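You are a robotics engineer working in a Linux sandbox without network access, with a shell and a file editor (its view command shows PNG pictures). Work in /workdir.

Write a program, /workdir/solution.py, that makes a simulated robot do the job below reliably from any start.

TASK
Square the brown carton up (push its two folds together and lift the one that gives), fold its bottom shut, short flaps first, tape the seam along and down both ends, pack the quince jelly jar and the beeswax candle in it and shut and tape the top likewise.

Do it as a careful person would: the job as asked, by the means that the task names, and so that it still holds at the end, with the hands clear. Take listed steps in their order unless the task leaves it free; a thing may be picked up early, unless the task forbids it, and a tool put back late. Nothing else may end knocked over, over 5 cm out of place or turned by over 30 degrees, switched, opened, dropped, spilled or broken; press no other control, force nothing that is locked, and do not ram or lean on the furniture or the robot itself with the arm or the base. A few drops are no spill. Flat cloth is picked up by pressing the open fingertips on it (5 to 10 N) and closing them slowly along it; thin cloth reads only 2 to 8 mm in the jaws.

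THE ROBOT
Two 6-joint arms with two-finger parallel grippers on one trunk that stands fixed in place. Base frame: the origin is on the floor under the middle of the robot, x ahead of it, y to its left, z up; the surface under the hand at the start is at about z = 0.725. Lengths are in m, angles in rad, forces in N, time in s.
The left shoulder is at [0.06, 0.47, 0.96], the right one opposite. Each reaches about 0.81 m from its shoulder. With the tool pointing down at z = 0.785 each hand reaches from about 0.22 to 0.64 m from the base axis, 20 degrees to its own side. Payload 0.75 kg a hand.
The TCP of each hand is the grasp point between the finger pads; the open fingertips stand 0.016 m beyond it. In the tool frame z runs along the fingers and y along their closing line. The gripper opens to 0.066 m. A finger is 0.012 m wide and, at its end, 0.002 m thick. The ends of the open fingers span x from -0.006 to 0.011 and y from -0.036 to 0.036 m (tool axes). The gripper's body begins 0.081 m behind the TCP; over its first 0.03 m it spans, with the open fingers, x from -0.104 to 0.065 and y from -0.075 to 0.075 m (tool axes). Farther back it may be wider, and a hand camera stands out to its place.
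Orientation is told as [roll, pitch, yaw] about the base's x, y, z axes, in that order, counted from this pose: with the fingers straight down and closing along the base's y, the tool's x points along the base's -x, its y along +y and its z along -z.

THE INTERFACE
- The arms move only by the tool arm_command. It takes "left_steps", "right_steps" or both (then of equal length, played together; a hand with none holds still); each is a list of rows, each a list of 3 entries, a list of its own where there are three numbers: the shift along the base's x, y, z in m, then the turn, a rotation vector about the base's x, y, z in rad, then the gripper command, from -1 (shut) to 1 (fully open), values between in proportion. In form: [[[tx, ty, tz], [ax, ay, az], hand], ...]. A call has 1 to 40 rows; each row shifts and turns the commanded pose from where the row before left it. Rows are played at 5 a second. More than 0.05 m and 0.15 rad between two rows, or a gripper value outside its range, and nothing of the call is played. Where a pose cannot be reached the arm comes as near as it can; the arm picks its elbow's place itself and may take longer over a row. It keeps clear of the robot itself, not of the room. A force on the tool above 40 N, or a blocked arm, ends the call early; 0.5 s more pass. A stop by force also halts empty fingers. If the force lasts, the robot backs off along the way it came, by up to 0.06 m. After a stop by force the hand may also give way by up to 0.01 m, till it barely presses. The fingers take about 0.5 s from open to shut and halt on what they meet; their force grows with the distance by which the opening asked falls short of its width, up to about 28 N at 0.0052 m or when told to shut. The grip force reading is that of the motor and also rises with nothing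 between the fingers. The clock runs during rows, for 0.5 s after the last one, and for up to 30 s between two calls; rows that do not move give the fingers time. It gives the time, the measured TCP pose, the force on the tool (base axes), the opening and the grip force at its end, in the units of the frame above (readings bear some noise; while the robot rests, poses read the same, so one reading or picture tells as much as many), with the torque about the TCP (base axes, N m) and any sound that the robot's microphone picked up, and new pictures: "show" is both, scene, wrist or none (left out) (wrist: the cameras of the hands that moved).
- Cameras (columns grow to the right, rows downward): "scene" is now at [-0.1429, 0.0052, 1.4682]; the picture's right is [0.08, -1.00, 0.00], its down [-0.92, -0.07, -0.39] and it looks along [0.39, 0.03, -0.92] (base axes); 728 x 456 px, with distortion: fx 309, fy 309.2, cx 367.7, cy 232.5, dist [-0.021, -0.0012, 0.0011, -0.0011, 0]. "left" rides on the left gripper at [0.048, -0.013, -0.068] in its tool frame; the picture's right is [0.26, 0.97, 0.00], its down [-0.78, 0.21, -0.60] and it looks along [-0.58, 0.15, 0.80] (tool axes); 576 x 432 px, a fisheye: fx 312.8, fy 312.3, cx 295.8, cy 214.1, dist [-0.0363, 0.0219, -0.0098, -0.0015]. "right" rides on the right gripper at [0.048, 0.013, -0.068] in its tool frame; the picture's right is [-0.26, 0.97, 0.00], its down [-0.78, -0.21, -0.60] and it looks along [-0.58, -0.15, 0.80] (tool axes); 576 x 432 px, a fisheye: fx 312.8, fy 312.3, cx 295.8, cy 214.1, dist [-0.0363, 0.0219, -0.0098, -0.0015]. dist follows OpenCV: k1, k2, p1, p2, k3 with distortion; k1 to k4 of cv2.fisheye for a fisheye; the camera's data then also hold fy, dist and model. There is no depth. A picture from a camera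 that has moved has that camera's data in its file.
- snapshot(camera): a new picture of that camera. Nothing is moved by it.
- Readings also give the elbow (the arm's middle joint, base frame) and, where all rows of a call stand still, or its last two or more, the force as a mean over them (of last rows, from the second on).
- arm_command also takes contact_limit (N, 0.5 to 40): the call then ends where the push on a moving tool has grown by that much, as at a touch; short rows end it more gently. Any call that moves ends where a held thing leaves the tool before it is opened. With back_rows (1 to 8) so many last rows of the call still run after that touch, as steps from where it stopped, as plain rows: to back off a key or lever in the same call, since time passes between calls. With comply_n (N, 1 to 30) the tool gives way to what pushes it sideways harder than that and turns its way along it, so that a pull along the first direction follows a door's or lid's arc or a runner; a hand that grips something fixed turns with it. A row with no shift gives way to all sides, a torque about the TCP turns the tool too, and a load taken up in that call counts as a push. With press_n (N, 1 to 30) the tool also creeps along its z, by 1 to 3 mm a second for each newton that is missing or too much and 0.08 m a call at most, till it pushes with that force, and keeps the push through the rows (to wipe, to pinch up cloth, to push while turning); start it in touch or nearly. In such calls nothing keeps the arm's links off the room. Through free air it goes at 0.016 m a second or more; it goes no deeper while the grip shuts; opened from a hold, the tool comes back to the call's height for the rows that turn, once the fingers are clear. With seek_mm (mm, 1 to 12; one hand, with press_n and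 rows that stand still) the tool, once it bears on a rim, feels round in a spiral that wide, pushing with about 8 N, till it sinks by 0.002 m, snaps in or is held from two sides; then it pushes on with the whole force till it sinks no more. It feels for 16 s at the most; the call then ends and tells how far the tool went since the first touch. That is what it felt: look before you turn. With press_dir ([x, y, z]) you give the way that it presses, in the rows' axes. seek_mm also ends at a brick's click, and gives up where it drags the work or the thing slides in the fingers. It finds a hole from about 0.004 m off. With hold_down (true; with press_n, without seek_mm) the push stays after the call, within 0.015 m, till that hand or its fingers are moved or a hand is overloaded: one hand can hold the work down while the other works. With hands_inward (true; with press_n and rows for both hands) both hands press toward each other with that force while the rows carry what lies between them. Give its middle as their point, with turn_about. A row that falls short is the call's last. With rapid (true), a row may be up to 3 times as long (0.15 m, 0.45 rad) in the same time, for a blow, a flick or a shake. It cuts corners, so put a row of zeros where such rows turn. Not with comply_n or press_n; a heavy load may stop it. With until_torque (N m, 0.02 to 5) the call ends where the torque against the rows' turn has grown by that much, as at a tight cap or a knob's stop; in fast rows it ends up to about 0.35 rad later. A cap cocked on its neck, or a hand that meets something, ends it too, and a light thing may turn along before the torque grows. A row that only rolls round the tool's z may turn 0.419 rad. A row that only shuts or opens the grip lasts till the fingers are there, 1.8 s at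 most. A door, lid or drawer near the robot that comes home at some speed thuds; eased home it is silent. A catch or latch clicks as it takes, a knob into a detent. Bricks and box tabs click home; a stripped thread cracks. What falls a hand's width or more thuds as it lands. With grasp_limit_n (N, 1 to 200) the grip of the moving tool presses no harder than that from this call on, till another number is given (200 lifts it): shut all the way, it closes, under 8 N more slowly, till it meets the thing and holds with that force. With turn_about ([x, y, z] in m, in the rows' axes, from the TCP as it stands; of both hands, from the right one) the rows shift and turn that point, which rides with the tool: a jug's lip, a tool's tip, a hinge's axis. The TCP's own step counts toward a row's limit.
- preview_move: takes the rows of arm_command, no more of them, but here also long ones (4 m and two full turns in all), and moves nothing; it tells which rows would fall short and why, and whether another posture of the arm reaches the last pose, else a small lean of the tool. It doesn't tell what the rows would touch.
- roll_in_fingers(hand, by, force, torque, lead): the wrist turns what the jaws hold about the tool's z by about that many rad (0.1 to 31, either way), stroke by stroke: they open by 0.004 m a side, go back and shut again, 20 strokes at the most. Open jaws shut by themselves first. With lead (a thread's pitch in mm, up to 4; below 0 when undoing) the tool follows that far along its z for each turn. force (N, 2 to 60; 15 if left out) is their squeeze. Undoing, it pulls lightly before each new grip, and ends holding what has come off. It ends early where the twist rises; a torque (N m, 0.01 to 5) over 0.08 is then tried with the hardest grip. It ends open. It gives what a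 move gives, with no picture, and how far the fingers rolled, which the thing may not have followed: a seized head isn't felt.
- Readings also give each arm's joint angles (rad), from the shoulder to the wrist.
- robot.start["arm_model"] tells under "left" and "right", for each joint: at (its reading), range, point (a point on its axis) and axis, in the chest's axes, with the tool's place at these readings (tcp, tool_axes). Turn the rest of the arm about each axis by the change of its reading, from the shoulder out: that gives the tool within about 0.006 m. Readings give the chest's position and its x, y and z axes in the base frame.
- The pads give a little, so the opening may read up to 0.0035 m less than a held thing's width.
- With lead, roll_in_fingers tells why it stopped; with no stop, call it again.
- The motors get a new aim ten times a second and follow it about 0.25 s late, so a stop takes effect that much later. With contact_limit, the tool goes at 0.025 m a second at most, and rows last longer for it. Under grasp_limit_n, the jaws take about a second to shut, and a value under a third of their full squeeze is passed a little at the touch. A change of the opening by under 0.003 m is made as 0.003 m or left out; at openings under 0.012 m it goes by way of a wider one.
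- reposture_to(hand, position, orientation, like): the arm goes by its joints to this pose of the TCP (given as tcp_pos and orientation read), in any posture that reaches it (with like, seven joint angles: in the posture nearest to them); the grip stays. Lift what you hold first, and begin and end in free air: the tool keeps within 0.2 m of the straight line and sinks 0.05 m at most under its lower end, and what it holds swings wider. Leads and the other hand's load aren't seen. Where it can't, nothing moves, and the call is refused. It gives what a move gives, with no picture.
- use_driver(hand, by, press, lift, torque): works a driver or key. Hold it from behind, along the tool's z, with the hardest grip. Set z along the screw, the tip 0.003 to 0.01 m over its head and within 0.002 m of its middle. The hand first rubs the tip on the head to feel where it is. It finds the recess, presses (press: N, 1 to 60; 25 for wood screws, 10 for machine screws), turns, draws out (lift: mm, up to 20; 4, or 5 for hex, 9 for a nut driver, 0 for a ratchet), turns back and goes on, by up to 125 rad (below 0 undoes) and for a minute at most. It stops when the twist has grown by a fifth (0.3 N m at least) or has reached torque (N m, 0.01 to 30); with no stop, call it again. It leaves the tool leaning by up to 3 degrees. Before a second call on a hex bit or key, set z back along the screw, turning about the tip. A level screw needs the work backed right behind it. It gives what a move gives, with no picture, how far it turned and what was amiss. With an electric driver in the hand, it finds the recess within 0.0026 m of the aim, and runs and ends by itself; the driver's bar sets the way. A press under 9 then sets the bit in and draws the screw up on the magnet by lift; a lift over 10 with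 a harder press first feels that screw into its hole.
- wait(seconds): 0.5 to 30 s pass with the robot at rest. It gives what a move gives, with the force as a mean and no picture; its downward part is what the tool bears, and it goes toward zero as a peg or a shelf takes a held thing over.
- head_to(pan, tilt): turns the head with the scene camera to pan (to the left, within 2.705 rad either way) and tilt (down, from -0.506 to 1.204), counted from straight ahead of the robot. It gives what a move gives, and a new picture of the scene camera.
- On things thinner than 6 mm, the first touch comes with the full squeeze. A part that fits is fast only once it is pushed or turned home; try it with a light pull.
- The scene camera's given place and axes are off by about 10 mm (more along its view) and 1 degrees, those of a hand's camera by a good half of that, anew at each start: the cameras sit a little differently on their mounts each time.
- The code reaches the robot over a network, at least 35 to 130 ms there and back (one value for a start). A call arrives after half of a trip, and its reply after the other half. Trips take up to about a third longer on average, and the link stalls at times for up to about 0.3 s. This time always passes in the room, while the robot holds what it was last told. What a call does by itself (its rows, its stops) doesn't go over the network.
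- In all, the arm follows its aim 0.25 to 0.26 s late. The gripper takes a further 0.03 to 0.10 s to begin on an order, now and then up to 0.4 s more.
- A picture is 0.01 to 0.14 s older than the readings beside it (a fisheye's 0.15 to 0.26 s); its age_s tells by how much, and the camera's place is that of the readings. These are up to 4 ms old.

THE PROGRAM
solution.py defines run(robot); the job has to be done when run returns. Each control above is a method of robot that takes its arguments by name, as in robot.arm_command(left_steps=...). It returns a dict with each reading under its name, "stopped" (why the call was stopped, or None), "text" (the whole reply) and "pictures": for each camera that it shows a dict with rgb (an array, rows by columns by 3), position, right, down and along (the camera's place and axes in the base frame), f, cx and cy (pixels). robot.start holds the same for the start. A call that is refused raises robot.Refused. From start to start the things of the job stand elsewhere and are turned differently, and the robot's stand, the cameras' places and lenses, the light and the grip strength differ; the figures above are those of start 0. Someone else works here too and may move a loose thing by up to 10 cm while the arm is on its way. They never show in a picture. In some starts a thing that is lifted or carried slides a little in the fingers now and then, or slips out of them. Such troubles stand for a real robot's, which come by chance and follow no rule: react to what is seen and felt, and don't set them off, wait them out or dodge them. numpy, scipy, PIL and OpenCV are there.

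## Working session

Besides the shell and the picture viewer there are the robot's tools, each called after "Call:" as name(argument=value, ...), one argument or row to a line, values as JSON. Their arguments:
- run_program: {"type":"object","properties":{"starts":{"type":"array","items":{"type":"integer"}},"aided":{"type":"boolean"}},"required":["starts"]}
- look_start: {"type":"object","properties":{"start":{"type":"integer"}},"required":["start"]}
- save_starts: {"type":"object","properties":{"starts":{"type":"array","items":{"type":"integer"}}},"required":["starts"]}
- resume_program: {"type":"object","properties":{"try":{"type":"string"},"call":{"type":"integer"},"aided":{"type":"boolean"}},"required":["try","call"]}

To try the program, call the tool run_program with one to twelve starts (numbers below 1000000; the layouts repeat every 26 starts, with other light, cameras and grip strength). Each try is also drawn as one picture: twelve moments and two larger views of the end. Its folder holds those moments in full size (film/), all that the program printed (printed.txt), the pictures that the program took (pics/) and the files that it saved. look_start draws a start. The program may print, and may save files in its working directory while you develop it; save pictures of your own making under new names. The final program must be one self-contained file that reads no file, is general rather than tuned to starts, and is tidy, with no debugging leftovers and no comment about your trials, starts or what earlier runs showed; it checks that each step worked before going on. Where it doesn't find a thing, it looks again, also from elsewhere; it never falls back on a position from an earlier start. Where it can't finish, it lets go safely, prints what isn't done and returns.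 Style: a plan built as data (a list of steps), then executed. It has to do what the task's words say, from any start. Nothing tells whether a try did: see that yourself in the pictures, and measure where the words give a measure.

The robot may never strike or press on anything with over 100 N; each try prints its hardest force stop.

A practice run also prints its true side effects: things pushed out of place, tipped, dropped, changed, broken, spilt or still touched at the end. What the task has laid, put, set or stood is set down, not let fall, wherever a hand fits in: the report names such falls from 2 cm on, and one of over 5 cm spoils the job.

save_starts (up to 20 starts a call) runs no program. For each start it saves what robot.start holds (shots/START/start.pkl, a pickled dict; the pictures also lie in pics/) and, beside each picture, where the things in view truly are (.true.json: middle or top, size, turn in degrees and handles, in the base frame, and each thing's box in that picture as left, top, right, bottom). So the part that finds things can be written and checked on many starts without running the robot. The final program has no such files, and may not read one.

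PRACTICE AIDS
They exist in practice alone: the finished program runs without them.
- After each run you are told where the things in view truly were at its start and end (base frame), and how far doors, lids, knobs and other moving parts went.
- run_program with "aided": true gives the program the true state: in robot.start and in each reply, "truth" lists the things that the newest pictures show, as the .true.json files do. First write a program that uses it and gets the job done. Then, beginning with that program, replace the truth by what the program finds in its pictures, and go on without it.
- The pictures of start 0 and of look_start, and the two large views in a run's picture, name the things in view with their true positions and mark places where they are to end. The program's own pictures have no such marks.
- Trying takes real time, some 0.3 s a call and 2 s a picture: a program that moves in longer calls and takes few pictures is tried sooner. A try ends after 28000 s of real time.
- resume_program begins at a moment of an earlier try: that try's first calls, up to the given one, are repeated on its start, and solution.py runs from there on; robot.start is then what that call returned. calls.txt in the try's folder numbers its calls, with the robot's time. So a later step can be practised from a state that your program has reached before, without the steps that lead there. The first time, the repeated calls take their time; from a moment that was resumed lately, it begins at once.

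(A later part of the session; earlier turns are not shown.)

```bash
cd /workdir; ls; ls dev runs | head -100; cat dev/kin.py dev/arms.py
```

```text
dev
pics
runs
shots
solution.py
start0
v
dev:
arms.py
base0.py
bot.py
box.py
cam.py
dbg.py
e1.py
e10.py
e11.py
e12.py
e13.py
e14.py
e15.py
e16.py
e17.py
e18.py
e19.py
e2.py
e20.py
e21.py
e22.py
e23.py
e24.py
e25.py
e26.py
e27.py
e28.py
e29.py
e3.py
e4.py
e5.py
e6.py
e7.py
e8.py
e9.py
fric.py
gun.py
kin.py
logwrap.py
mk.sh
mock.py
mont.py
stiff.py
t1.py
t2.py
t3.py
t4.py
t5.py

runs:
003_start1
004_start1
005_start1
006_start1
007_start1
008_start1
009_start1
010_start1
011_start1
012_start1
013_start0
013_start5
014_start5
015_start0
016_start0
017_start0
018_start0
019_start1
020_start1
021_start1
022_start1
023_start1
024_start1
025_start0
026_start0
027_start1
028_start1
029_start1
030_start1
031_start0
031_start3
031_start7
032_start2
033_start1
034_start1
035_start1
036_start1
037_start1
import numpy as np
from scipy.spatial.transform import Rotation as Rot
R0 = np.diag([-1., 1., -1.])
X, Y, Z = np.eye(3)
rad = np.radians
def rpy2R(o): return Rot.from_euler('xyz', o).as_matrix() @ R0
def R2rpy(R): return Rot.from_matrix(R @ R0.T).as_euler('xyz')
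def rot(v): return Rot.from_rotvec(v).as_matrix()
def rvec(R): return Rot.from_matrix(R).as_rotvec()
def unit(v):
    v = np.asarray(v, float); return v / np.linalg.norm(v)
def frame(z, y):
    z = unit(z); y = np.asarray(y, float); y = unit(y - z * (y @ z)); return np.column_stack([np.cross(y, z), y, z])
SH = {'left': np.array([0.06, 0.47, 0.96]), 'right': np.array([0.06, -0.47, 0.96])}
LIM = np.array([[-3.054, 3.054], [-1.815, 1.2217], [0.035, 3.1067], [-3.054, 3.054], [-1.8326, 2.199], [-3.054, 3.054]])
def Ry(a): c, s = np.cos(a), np.sin(a); return np.array([[c, 0, s], [0, 1, 0], [-s, 0, c]])
def Rz(a): c, s = np.cos(a), np.sin(a); return np.array([[c, -s, 0], [s, c, 0], [0, 0, 1]])
def Rx(a): c, s = np.cos(a), np.sin(a); return np.array([[1, 0, 0], [0, c, -s], [0, s, c]])
def fk(h, q, full=False):
    g = 1 if h == 'right' else -1
    A = Rz(g * q[0]); B = A @ Ry(q[1]); el = SH[h] + B @ [0.06, 0, 0.3]
    C = B @ Ry(q[2]); D = C @ Rz(g * q[3]); wr = el + C @ [0, 0, 0.3]
    E = D @ Ry(q[4]); F = E @ Rz(g * q[5]); p = wr + F @ [0, 0, 0.2]
    if full: return p, F, [SH[h], SH[h], el, el, wr, wr], [g * Z, A[:, 1], A[:, 1], g * C[:, 2], D[:, 1], g * E[:, 2]]
    return p, F
def ik(h, p, R):
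    g = 1 if h == 'right' else -1
    w = np.asarray(p) - 0.2 * R[:, 2] - SH[h]
    a = np.arctan2(w[1], w[0]); r = np.hypot(w[0], w[1]); d = np.linalg.norm(w); l1 = np.hypot(.06, .3); off = np.arctan2(.06, .3)
    c = (d * d - l1 * l1 - .09) / (2 * l1 * .3)
    if abs(c) > 1: return []
    e = np.arccos(c); q2 = np.arctan2(r, w[2]) - np.arctan2(.3 * np.sin(e), l1 + .3 * np.cos(e)) - off; q3 = e + off
    M = (Rz(a) @ Ry(q2 + q3)).T @ R
    out = []
    for s in (1, -1):
        q5 = s * np.arccos(np.clip(M[2, 2], -1, 1)); q4 = np.arctan2(s * M[1, 2], s * M[0, 2]); q6 = np.arctan2(s * M[2, 1], -s * M[2, 0])
        out.append(np.array([g * a, q2, q3, g * q4, q5, g * q6]))
    return out
def margin(q): return np.min(np.minimum(q - LIM[:, 0], LIM[:, 1] - q))
def joints(L, h): return np.delete(np.array(L[h + '_joint angles']), 2)
KP = np.array([70., 250, 250, 80, 120, 15])
def jac(h, q):
    p, F, pts, axs = fk(h, q, True)
    return np.array([np.r_[np.cross(a, p - o), a] for o, a in zip(pts, axs)]).T
HANDS = ('left', 'right')
SIDE = {'left': -1, 'right': 1}
TABLE = 0.725
DRAG = np.array([.001, .012, .008, .003, .004, .005])
NO_FORCE = np.zeros(6)


class Trouble(Exception):
    """A step did not work."""


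class Way:
    """A pose of a hand, with the wrench that it is to exert there and its grip command."""

    def __init__(self, p, R, force=(0, 0, 0), grip=None, torque=(0, 0, 0)):
        self.p, self.R, self.grip = np.array(p, float), R, grip
        self.wrench = np.r_[force, torque].astype(float)

    def moved(self, shift=0., force=(0, 0, 0), grip=None):
        return Way(self.p + shift, self.R, force, grip)

    def toward(self, other, k):
        mix = self.wrench + k * (other.wrench - self.wrench)
        R = rot(k * rvec(other.R @ self.R.T)) @ self.R
        return Way(self.p + k * (other.p - self.p), R, mix[:3], other.grip, mix[3:])

    @property
    def tip(self):
        return self.p + .016 * self.R[:, 2]


def tip_at(point, R, force=(0, 0, 0), grip=None):
    return Way(point - .016 * R[:, 2], R, force, grip)


def nearest_joints(hand, way, near):
    options = [q for q in ik(hand, way.p, way.R) if margin(q) > 0]
    if not options:
        raise Trouble(f'the {hand} hand cannot reach {np.round(way.p, 3)}')
    return min(options, key=lambda q: np.abs(q - near).sum())


class Arms:
    """Moves the hands along poses, leading the soft joints by their friction and their load."""

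    def __init__(self, robot):
        self.robot, self.last = robot, robot.start
        self.order, self.goal, self.q, self.lead, self.trim, self.grip, self.load = {}, {}, {}, {}, {}, {}, {}
        for h in HANDS:
            self.load[h] = None
            self.grip[h] = -1. if self.last[h + '_grasp_force'] > 5 else float(np.clip(self.opening(h) / .033 - 1, -1, 1))
            self.resync(h)

    def note(self, reply):
        if 'left_tcp_pos' in reply:
            self.last = reply
        return reply

    def at(self, h):
        return Way(self.last[h + '_tcp_pos'], rpy2R(self.last[h + '_orientation']))

    def opening(self, h):
        return self.last[h + '_opening']

    def force(self, h):
        return np.array(self.last[h + '_ft_force'])

    def resync(self, h, order=None):
        """Starts afresh from where the hand stands."""
        at = self.at(h)
        self.order[h] = order or at
        self.goal[h], self.q[h], self.lead[h], self.trim[h] = at, joints(self.last, h), np.zeros(6), np.zeros(6)

    def absorb_trim(self, h):
        """Keeps a share of the last trim for good: it tells of an offset of the commanded pose."""
        d = .4 * jac(h, self.q[h]) @ self.trim[h]
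        self.order[h] = Way(self.order[h].p - d[:3], rot(-d[3:]) @ self.order[h].R)
        self.trim[h] = np.zeros(6)

    def row(self, h, way):
        q = nearest_joints(h, way, self.q[h])
        if np.abs(q - self.q[h]).max() > .8:
            raise Trouble(f'the {h} wrist would have to flip at {np.round(way.p, 3)}')
        self.lead[h] = np.clip(self.lead[h] + 8 * (q - self.q[h]), -DRAG, DRAG)
        wrench = way.wrench.copy()
        if self.load[h] is not None:
            weight, centre = self.load[h]
            wrench += weight * np.r_[Z, np.cross(way.R @ centre, Z)]
        J = jac(h, q)
        d = J @ (self.lead[h] + self.trim[h] + J.T @ wrench / KP)
        shift = clipped(way.p + d[:3] - self.order[h].p, .0495)
        turn = clipped(rvec(rot(d[3:]) @ way.R @ self.order[h].R.T), .149)
        self.order[h] = Way(self.order[h].p + shift, rot(turn) @ self.order[h].R)
        self.goal[h], self.q[h] = way, q
        if way.grip is not None:
            self.grip[h] = float(way.grip)
        return [shift.tolist(), turn.tolist(), self.grip[h]]

    def move(self, ways, step=.03, turn=.11, keep_trim=False, **options):
        """ways: for each hand a Way or a list of them. Returns why it stopped early, or None."""
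        ways = {h: [self.goal[h]] + (w if isinstance(w, list) else [w]) for h, w in ways.items()}
        fine = {h: [] for h in ways}
        for legs in zip(*[zip(w, w[1:]) for w in ways.values()]):
            n = max(max(np.linalg.norm(b.p - a.p) / step, np.linalg.norm(rvec(b.R @ a.R.T)) / turn,
                        np.linalg.norm(b.wrench[:3] - a.wrench[:3]) / (400 * step)) for a, b in legs)
            n = max(1, int(np.ceil(n - 1e-6)))
            for h, (a, b) in zip(ways, legs):
                fine[h] += [a.toward(b, k / n) for k in range(1, n + 1)]
        for h in ways:
            q = self.q[h]
            for way in fine[h]:
                q = nearest_joints(h, way, q)
            if not keep_trim:
                self.absorb_trim(h)
        count = len(fine[h])
        for i in range(0, count, 40):
            rows = {h + '_steps': [self.row(h, way) for way in fine[h][i:i + 40]] for h in ways}
            reply = self.note(self.robot.arm_command(**rows, **options))
            why = reply['stopped'] or ('out of reach' if 'out of reach' in reply['text'] else None)
            if why:
                for h in ways:
                    self.resync(h)
                return why
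        return None

    def settle(self, hands, within=.002, tries=3):
        """Trims the command till the hands, in free air, stand at their goals."""
        for _ in range(tries):
            off = [h for h in hands if np.linalg.norm(self.at(h).p - self.goal[h].p) > within]
            if not off:
                return
            for h in off:
                miss = self.q[h] - nearest_joints(h, self.at(h), self.q[h])
                back = (miss * self.lead[h] < 0) & (np.abs(miss) > .002)
                self.lead[h] = np.where(back, .3 * DRAG * np.sign(miss), self.lead[h])
                self.trim[h] = self.trim[h] + np.clip(miss, -.03, .03) * np.where(back, .5, 1)
            self.move({h: self.goal[h] for h in off}, keep_trim=True)

    def place(self, ways, within=.002, **options):
        why = self.move(ways, **options)
        if not why:
            self.settle(ways, within)
        return why

    def travel(self, ways, **options):
        """Goes by the joints, so that the wrists turn the way that they can."""
        ends = {h: nearest_joints(h, w, self.q[h]) for h, w in ways.items()}
        n = 1 + int(max(np.abs(q - self.q[h]).max() for h, q in ends.items()) / .25)
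        legs = {h: [Way(*fk(h, self.q[h] + (q - self.q[h]) * k / n), grip=ways[h].grip) for k in range(1, n)] + [ways[h]]
                for h, q in ends.items()}
        return self.move(legs, **options)

    def shift(self, h, shift, **options):
        return self.move({h: self.goal[h].moved(shift)}, **options)

    def set_grip(self, grips, rows=4, **options):
        self.grip.update(grips)
        steps = {h + '_steps': [[[0, 0, 0], [0, 0, 0], float(g)]] * rows for h, g in grips.items()}
        if self.note(self.robot.arm_command(**steps, **options))['stopped']:
            for h in grips:
                self.resync(h)

    def wait(self, seconds):
        self.note(self.robot.wait(seconds=seconds))

    def reposture(self, h, way, branch):
        q = ik(h, way.p, way.R)[0 if branch > 0 else 1]
        self.note(self.robot.reposture_to(hand=h, position=way.p.tolist(), orientation=R2rpy(way.R).tolist(), like=np.insert(q, 2, 0).tolist()))
        self.resync(h, way.moved())


def clipped(v, limit):
    return v * min(1., limit / max(np.linalg.norm(v), 1e-9))
```

```bash
cd /workdir/dev; cat dbg.py box.py e29.py mk.sh mock.py
```

```text
np.set_printoptions(precision=3, suppress=True, linewidth=200)
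class Dbg(Arms):
    quiet = False
    def __init__(s, robot):
        s.T = {}; s.now = {}; super().__init__(robot); s.note(robot.start)
    def note(s, r):
        if r.get('truth'):
            s.now = {t['name'].replace('brown carton ', ''): t for t in r['truth']}; s.T.update(s.now)
        for l in r.get('text', '').split('\n'):
            if 'out of reach' in l or 'sound' in l.lower() or 'heard' in l.lower(): print('   !!!' if 'reach' in l else '   ))', l[:200])
        if r.get('stopped'): print('   STOP', r['stopped'][:110])
        return super().note(r)
    def show(s, tag, *hs):
        for h in hs or HANDS:
            a, g = s.at(h), s.goal[h]
            print(tag, h[0], 't', s.last['clock'], 'p', a.p, 'e', np.round((a.p - g.p) * 1000), np.round(np.degrees(rvec(a.R @ g.R.T))), 'F', s.last[h + '_ft_force'], 'op', s.opening(h))
    def snap(s, c='scene', say=True):
        r = s.note(s.robot.snapshot(camera=c))
        if say and r.get('truth'): s.state()
        return r['pictures'][c]
    def state(s):
        T = s.now; g = lambda n: ('%.0f' % (T[n]['now'] + 0.01)) if n in T else '?'
        w = [T[n]['now'] for n in ('left wall', 'right wall') if n in T] + [180 - T[n]['now'] for n in ('back wall',) if n in T]
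        o = ['wall', '%.0f' % w[0] if w else '?']
        for e in ('bottom', 'top'): o += [e[0] + '[' + ' '.join(g(f'{k} {e} flap') for k in ('left', 'right', 'front', 'back')) + ']']
        for n, t in T.items():
            if n == 'brown carton' or ('tape gun' in n and getattr(s, 'gun', 0)): o.append(f"{n[-3:]} {t['centre']} y{t['yaw']} t{t['tilt']}")
            elif 'tape' in n and 'gun' not in n: o.append(str(t))
        print('   TRUE', *o)
def cpose(b):
    T = b.now; exs = []; eys = []
    for n, s in (('front bottom flap', -1), ('back bottom flap', 1), ('front top flap', 1), ('back top flap', -1)):
        if n in T: exs.append(s * np.array(T[n]['axis']))
    for n in ('left wall', 'back wall', 'right wall'):
        if n in T: eys.append(-np.array(T[n]['axis']))
    ex = unit(np.mean(exs, 0)); ey = np.mean(eys, 0); ey = unit(ey - ex * (ey @ ex)); ez = np.cross(ex, ey)
    w = [T[n]['now'] for n in ('left wall', 'right wall') if n in T] + [180 - T[n]['now'] for n in ('back wall',) if n in T]
    th = rad(w[0]); c = np.array(T['brown carton']['centre']) + .0018 * ez + .0645 * (np.cos(th) * ex + np.sin(th) * ez)
    return c, np.column_stack([ex, ey, ez]), th
def stand(b):
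    if getattr(b, 'expect', None) and b.last.get('mock'): return b.expect
    b.snap(); c, C, th = cpose(b); ex = unit(C[:, 0] * [1, 1, 0])
    if ex[1] > 0: ex = -ex
    return c + .0507 * Z, ex, np.cross(Z, ex)
def upright(h, way_z, way_y, near):
    """of the two rolls of a hand, the one whose wrist is farthest from its limits"""
def pick_roll(h, p, z, y, branch=0):
    best = []
    for s in (1, -1):
        R = frame(z, s * y); qs = ik(h, p - .016 * R[:, 2], R)
        if qs: best.append((abs(qs[branch][5] - .5), s, R))
    return min(best, key=lambda x: x[0])[2]
def reyaw(b, goal, gyaw):
    m, ex, ey = stand(b); yaw = np.arctan2(ex[1], ex[0])
    def w(h, c, a, dz, grip=None): e = Rz(a) @ X; return Way(c + SIDE[h] * .1018 * e + (.04 + dz) * Z, frame(-Z, -e), grip=grip)
    b.move({h: w(h, m, yaw, .06, .6) for h in HANDS}); b.place({h: w(h, m, yaw, 0) for h in HANDS}, .004)
    b.set_grip({h: -1 for h in HANDS}); b.show('pinch')
    g = np.r_[goal, m[2]]; b.expect = g, Rz(gyaw) @ X, Rz(gyaw) @ Y
    b.move({h: [w(h, m + (g - m) * k, yaw + (gyaw - yaw) * k, .012) for k in np.linspace(0, 1, 6)] + [w(h, g, gyaw, -.002)] for h in HANDS}, step=.012, turn=.06)
    b.set_grip({h: .3 for h in HANDS}); b.move({h: w(h, g, gyaw, .06) for h in HANDS})
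def foldpair(b, m, d, half, hz, amax, t, r=.05, F=3, off=0):
    """d: from the left hand's flap to the right hand's"""
    R = {h: pick_roll(h, m + SIDE[h] * half * d + .04 * Z, -SIDE[h] * d * np.sin(rad(t[h])) - Z * np.cos(rad(t[h])), d) for h in HANDS}
    def arc(h, a, r=r, F=F):
        a = rad(a); n = -SIDE[h] * d * np.cos(a) - Z * np.sin(a)
        return tip_at(m + hz * Z + SIDE[h] * (half - r * np.sin(a)) * d + r * np.cos(a) * Z - .004 * n - off * R[h][:, 0], R[h], F * n, -1)
    b.move({h: Way([.34, -SIDE[h] * .16 - .03, 1.02], b.goal[h].R) for h in HANDS}); b.travel({h: Way([.34, -SIDE[h] * .18 - .03, 1.02], R[h], grip=-1) for h in HANDS})
    b.move({h: arc(h, -25, .09, 0) for h in HANDS}); b.place({h: arc(h, -20, F=0) for h in HANDS}, .003)
    a0 = -20
    for a in amax:
        b.move({h: [arc(h, x, F=F * (x > 0)) for x in np.linspace(a0, a, 4)[1:]] for h in HANDS}, step=.008); b.show(str(a)); b.snap(); a0 = a
    return R
def crease(b, m, ex, t=rad(8), r=.045, off=.012):
    R = {h: pick_roll(h, m + SIDE[h] * .1 * ex + .04 * Z, -SIDE[h] * ex * np.sin(t) - Z * np.cos(t), ex) for h in HANDS}
    def arc(h, a, r=r, F=4):
        a = rad(a); out = SIDE[h] * ex; n = -out * np.cos(a) - Z * np.sin(a)
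        side = R[h][:, 1] * np.sign(R[h][:, 1] @ out)
        return tip_at(m - .004 * Z + (.1 - r * np.sin(a)) * out + r * np.cos(a) * Z - .004 * n - off * R[h][:, 0] + .034 * side, R[h], F * n, 1)
    b.travel({h: arc(h, -20, .09, 0) for h in HANDS}); b.place({h: arc(h, -25, F=0) for h in HANDS}, .003)
    b.move({h: [arc(h, x, F=4 * (x > 0)) for x in np.linspace(-25, 125, 11)[1:]] for h in HANDS}, step=.008); b.show('in'); b.snap()
    b.move({h: b.goal[h].moved() for h in HANDS})
    for g in (0, -.5, -1):
        b.set_grip({h: g for h in HANDS}, 5, grasp_limit_n=15); print([b.opening(h) for h in HANDS], [b.last[h + '_grasp_force'] for h in HANDS]); b.snap()
    b.show('creased'); b.wait(3)
    b.set_grip({h: 1 for h in HANDS}, 3, grasp_limit_n=200)
    b.move({h: b.goal[h].moved(.12 * Z) for h in HANDS}, step=.015); b.snap()

def carry_yaw(b, m, yaw, goal, gyaw, lift=.01):
    w0 = {h: b.at(h) for h in HANDS}; g = np.r_[goal, m[2]]; b.expect = g, Rz(gyaw) @ X, Rz(gyaw) @ Y
    def w(h, k, dz): A = Rz((gyaw - yaw) * k); return Way(m + (g - m) * k + A @ (w0[h].p - m) + dz * Z, A @ w0[h].R)
    b.move({h: [w(h, k, lift) for k in np.linspace(0, 1, 7)] + [w(h, 1, -.002)] for h in HANDS}, step=.012, turn=.06)
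def hold(b, m, ex, ey, x, F=14, t=rad(45)):
    """left hand astride the seam"""
    d = unit(ey * np.sign(ey[1]))
def foldlong(b, m, d, t=rad(44), r=.052, F=7):
    half = .0645
    R = {h: pick_roll(h, m + SIDE[h] * half * d + .04 * Z, -SIDE[h] * d * np.sin(t) - Z * np.cos(t), d) for h in HANDS}
    def arc(h, a, r=r, F=F, extra=0):
        a = rad(a); n = -SIDE[h] * d * np.cos(a) - Z * np.sin(a)
        return tip_at(m + SIDE[h] * (half - r * np.sin(a)) * d + r * np.cos(a) * Z - .004 * n, R[h], F * n, -1)
    b.move({h: Way([.34, -SIDE[h] * .16 - .03, 1.02], b.goal[h].R) for h in HANDS}); b.travel({h: Way([.34, -SIDE[h] * .18 - .03, 1.02], R[h], grip=-1) for h in HANDS})
    b.move({h: arc(h, -25, .09, 0) for h in HANDS}); b.place({h: arc(h, -20, F=0) for h in HANDS}, .003)
    b.move({h: arc(h, 0, F=2) for h in HANDS}, step=.008)
    for a in (10, 20, 35, 50, 70, 92):
        b.move({h: arc(h, a) for h in HANDS}, step=.006)
        sep = (b.at('right').tip - b.at('left').tip) @ d
        print(a, 'sep', round(sep, 4), 'phi', np.degrees(np.arcsin(np.clip((2 * half + .008 * np.cos(rad(a)) - sep) / 2 / r, -1, 1))).round(), 'e', [((b.at(h).p - b.goal[h].p) * 1000).round() for h in HANDS], [b.force(h) for h in HANDS]); b.snap()
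def run(robot):
    b = Dbg(robot)
    m, ex, ey = stand(b)
    foldlong(b, m, -ey)
    b.wait(10); b.snap()
    b.move({h: b.goal[h].moved(.07 * Z - SIDE[h] * .04 * ey) for h in HANDS}, step=.015); b.snap()
#!/bin/bash
cd /workdir/dev; cat kin.py arms.py dbg.py "$@" logwrap.py > ../solution.py
"""Kinematic dry run: python3 mock.py RUNDIR CALL  |  python3 mock.py shots/N"""
import sys, pickle, runpy, copy, json, os
sys.path.insert(0, '/workdir/dev')
from kin import *
class Mock:
    mock = True
    class Refused(Exception): pass
    def __init__(s, src, call=None):
        s.truth = {}
        if call is None:
            st = pickle.load(open(src + '/start.pkl', 'rb'))
            for c in ('scene', 'left', 'right'):
                for t in json.load(open(f'{src}/pics/000_{c}.true.json'))['things']: s.truth[t['name']] = t
        else:
            log = pickle.load(open(src + '/log.pkl', 'rb')); st = {}
            for n, kw, r in log[:call + 1 if call >= 0 else None]:
                st.update(r)
                for t in r.get('truth') or []: s.truth[t['name']] = t
        s.st = st; st['truth'] = list(s.truth.values()); s.start = copy.deepcopy(st); s.n = 0
        s.pose = {h: (np.array(st[h + '_tcp_pos']), rpy2R(st[h + '_orientation'])) for h in SH}
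    def reply(s): s.n += 1; s.st['stopped'] = None; s.st['text'] = ''; s.st['mock'] = True; s.st['pictures'] = {'scene': None, 'left': None, 'right': None}; r = copy.deepcopy(s.st); r['pictures'] = {c: {} for c in r['pictures']}; return r
    def arm_command(s, **kw):
        for h in SH:
            rows = kw.get(h + '_steps')
            if not rows: continue
            assert len(rows) <= 40
            p, R = s.pose[h]; q = joints(s.st, h); bad = None
            for t, a, g in rows:
                assert np.linalg.norm(t) <= .05 and np.linalg.norm(a) <= .15 and -1 <= g <= 1, (t, a, g)
                p = p + t; R = rot(a) @ R; qs = ik(h, p, R)
                if not qs: bad = ('reach', p); continue
                q1 = min(qs, key=lambda x: np.abs(x - q).sum())
                if margin(q1) < 0 or np.abs(q1 - q).max() > .6: bad = ('limit/jump', np.degrees(q).round(), np.degrees(q1).round())
                q = q1
            if bad: print('!!!!!!', h, bad)
            s.pose[h] = p, R; s.st[h + '_tcp_pos'] = np.round(p, 4).tolist(); s.st[h + '_orientation'] = R2rpy(R).tolist(); s.st[h + '_joint angles'] = np.insert(q, 2, 0).tolist()
            s.st[h + '_opening'] = round((g + 1) * .033, 4)
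        s.st['clock'] = round(s.st['clock'] + .5 + .2 * len(kw.get('left_steps') or kw.get('right_steps')), 1)
        return s.reply()
    def reposture_to(s, hand, position, orientation, like):
        s.pose[hand] = np.array(position), rpy2R(orientation); s.st[hand + '_tcp_pos'] = position; s.st[hand + '_orientation'] = orientation; s.st[hand + '_joint angles'] = like
        if margin(np.delete(like, 2)) < 0: print('!!!!! post', hand, np.degrees(like).round())
        return s.reply()
    def __getattr__(s, n): return lambda **kw: s.reply()
if __name__ == '__main__':
    runpy.run_path('/workdir/solution.py')['run'](Mock(sys.argv[1], int(sys.argv[2]) if len(sys.argv) > 2 else None))
```

Call:
resume_program(
  try="runs/037_start1",
  call=106,
  aided=true,
)

```text
start 1: the program ran to its end; ended at 200 s after 25 calls; force stops 0; side effects: none; picture: runs/038_start1/film.png
truly, at the start (base frame, m): brown carton middle [0.388, 0.061, 0.727], turned -83.0 degrees; quince jelly jar middle [0.427, 0.333, 0.763], turned -81.0 degrees; brown carton inside top [0.344, 0.055, 0.793], turned -83.0 degrees; beeswax candle middle [0.338, 0.319, 0.76], turned 9.0 degrees; brown carton back bottom flap middle [0.322, -0.079, 0.735], turned to 0.0 degrees (shut 90.0, open 0.0); brown carton back wall middle [0.405, -0.068, 0.735], turned to 178.0 degrees (shut 90.0, open 0.0); brown carton front bottom flap middle [0.305, 0.05, 0.727], turned to 0.0 degrees (shut 90.0, open 0.0); brown carton left bottom flap middle [0.304, 0.085, 0.733], turned to 0.0 degrees (shut 90.0, open 0.0); brown carton back top flap middle [0.488, -0.057, 0.735], turned to 0.0 degrees (shut 90.0, open 0.0); brown carton left wall middle [0.384, 0.096, 0.733], turned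 to 2.0 degrees (shut 90.0, open 0.0); brown carton front top flap middle [0.471, 0.072, 0.727], turned to 0.0 degrees (shut 90.0, open 0.0); brown carton left top flap middle [0.463, 0.106, 0.733], turned to 0.0 degrees (shut 90.0, open 0.0); gift tray middle [0.383, 0.326, 0.732], turned -81.0 degrees; green tape gun middle [0.35, -0.374, 0.754], turned 2.0 degrees; carton leaflet middle [0.774, -0.034, 0.858], turned -77.0 degrees
truly, at the end (base frame, m): brown carton middle [0.357, -0.138, 0.841], turned -13.0 degrees; quince jelly jar middle [0.427, 0.333, 0.763], turned -81.0 degrees; brown carton inside top [0.372, -0.073, 0.886], turned -13.0 degrees; beeswax candle middle [0.338, 0.319, 0.76], turned 9.0 degrees; brown carton back bottom flap middle [0.379, -0.033, 0.912], turned to 53.1 degrees (shut 90.0, open 0.0); brown carton front bottom flap middle [0.363, -0.113, 0.913], turned to 50.8 degrees (shut 90.0, open 0.0); brown carton back wall middle [0.385, -0.007, 0.841], turned to 89.1 degrees (shut 90.0, open 0.0); brown carton right bottom flap middle [0.439, -0.088, 0.881], turned to 102.5 degrees (shut 90.0, open 0.0); brown carton left bottom flap middle [0.304, -0.056, 0.881], turned to 102.2 degrees (shut 90.0, open 0.0); brown carton right wall middle [0.47, -0.095, 0.841], turned to 90.9 degrees (shut 90.0, open 0.0); brown carton left wall middle [0.272, -0.05, 0.841], turned to 90.9 degrees (shut 90.0, open 0.0); brown carton back top flap middle [0.385, -0.007, 0.758], turned to 0.6 degrees (shut 90.0, open 0.0); brown carton front top flap middle [0.357, -0.137, 0.758], turned to 0.9 degrees (shut 90.0, open 0.0); brown carton right top flap middle [0.47, -0.095, 0.762], turned to -0.0 degrees (shut 90.0, open 0.0); brown carton left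 top flap middle [0.272, -0.05, 0.762], turned to -0.1 degrees (shut 90.0, open 0.0); green tape gun middle [0.35, -0.374, 0.754], turned 2.0 degrees
truly, parts that move: brown carton back bottom flap turns from 90 (shut) to 0 (open) degrees: 0 at the start, 0 to 90.7 on the way, 53.1 at the end; brown carton back wall turns from 90 (shut) to 0 (open) degrees: 178 at the start, 89.1 to 178 on the way, 89.1 at the end; brown carton front bottom flap turns from 90 (shut) to 0 (open) degrees: 0 at the start, 0 to 87.1 on the way, 50.8 at the end; brown carton left bottom flap turns from 90 (shut) to 0 (open) degrees: 0 at the start, 0 to 172 on the way, 102.2 at the end; brown carton back top flap turns from 90 (shut) to 0 (open) degrees: 0 at the start, 0 to 0.6 on the way, 0.6 at the end; brown carton left wall turns from 90 (shut) to 0 (open) degrees: 2 at the start, 2 to 90.9 on the way, 90.9 at the end; brown carton front top flap turns from 90 (shut) to 0 (open) degrees: 0 at the start, 0 to 4.7 on the way, 0.9 at the end; brown carton left top flap turns from 90 (shut) to 0 (open) degrees: 0 at the start, -0.1 to 0 on the way, -0.1 at the end
   TRUE wall 90 b[102 103 1 1] t[-0 0 1 0] ton [0.359, -0.138, 0.841] y-13.0 t90
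10 sep 0.1151 phi 12.0 e [array([-7., -3.,  5.]), array([-2., -0.,  7.])] [array([-2.5,  6.9,  0.5]), array([-2.7, -4.8,  1.3])]
   TRUE wall 90 b[102 103 8 9] t[-0 0 1 0] ton [0.359, -0.139, 0.841] y-13.0 t90
20 sep 0.107 phi 16.0 e [array([-1.,  2.,  3.]), array([-1., -4.,  5.])] [array([-1.8,  8.5,  1.3]), array([-3.8, -6. ,  0.8])]
   TRUE wall 90 b[102 103 13 13] t[-0 0 1 0] ton [0.359, -0.139, 0.841] y-13.0 t90
35 sep 0.0862 phi 28.0 e [array([4., 5., 2.]), array([ 0., -4.,  4.])] [array([0.1, 8.5, 2.7]), array([-1.8, -6.7,  2.5])]
   TRUE wall 90 b[102 103 27 24] t[-0 0 1 0] ton [0.359, -0.139, 0.841] y-13.0 t90
50 sep 0.0639 phi 43.0 e [array([4., 4., 3.]), array([ 0., -4.,  6.])] [array([-0.6,  6.7,  5.6]), array([-1.1, -4.3,  5.5])]
   TRUE wall 90 b[102 103 40 40] t[-0 0 1 0] ton [0.359, -0.139, 0.841] y-13.0 t90
70 sep 0.0404 phi 61.0 e [array([4., 3., 5.]), array([ 0., -2.,  7.])] [array([-0.5,  2.6,  6.5]), array([-0.5, -2. ,  5.5])]
   TRUE wall 90 b[102 103 60 61] t[-0 0 1 1] ton [0.359, -0.139, 0.841] y-13.0 t90
92 sep 0.0343 phi 65.0 e [array([2., 4., 2.]), array([-2., -5.,  3.])] [array([ 2.5, -2.7,  6.4]), array([1.7, 2.6, 5.9])]
   TRUE wall 90 b[102 103 86 89] t[-0 0 1 0] ton [0.359, -0.139, 0.841] y-13.0 t90
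   TRUE wall 90 b[102 103 87 91] t[-0 0 1 0] ton [0.359, -0.139, 0.841] y-13.0 t90
   TRUE wall 91 b[102 103 51 53] t[-0 0 1 1] ton [0.357, -0.138, 0.841] y-13.0 t90
```

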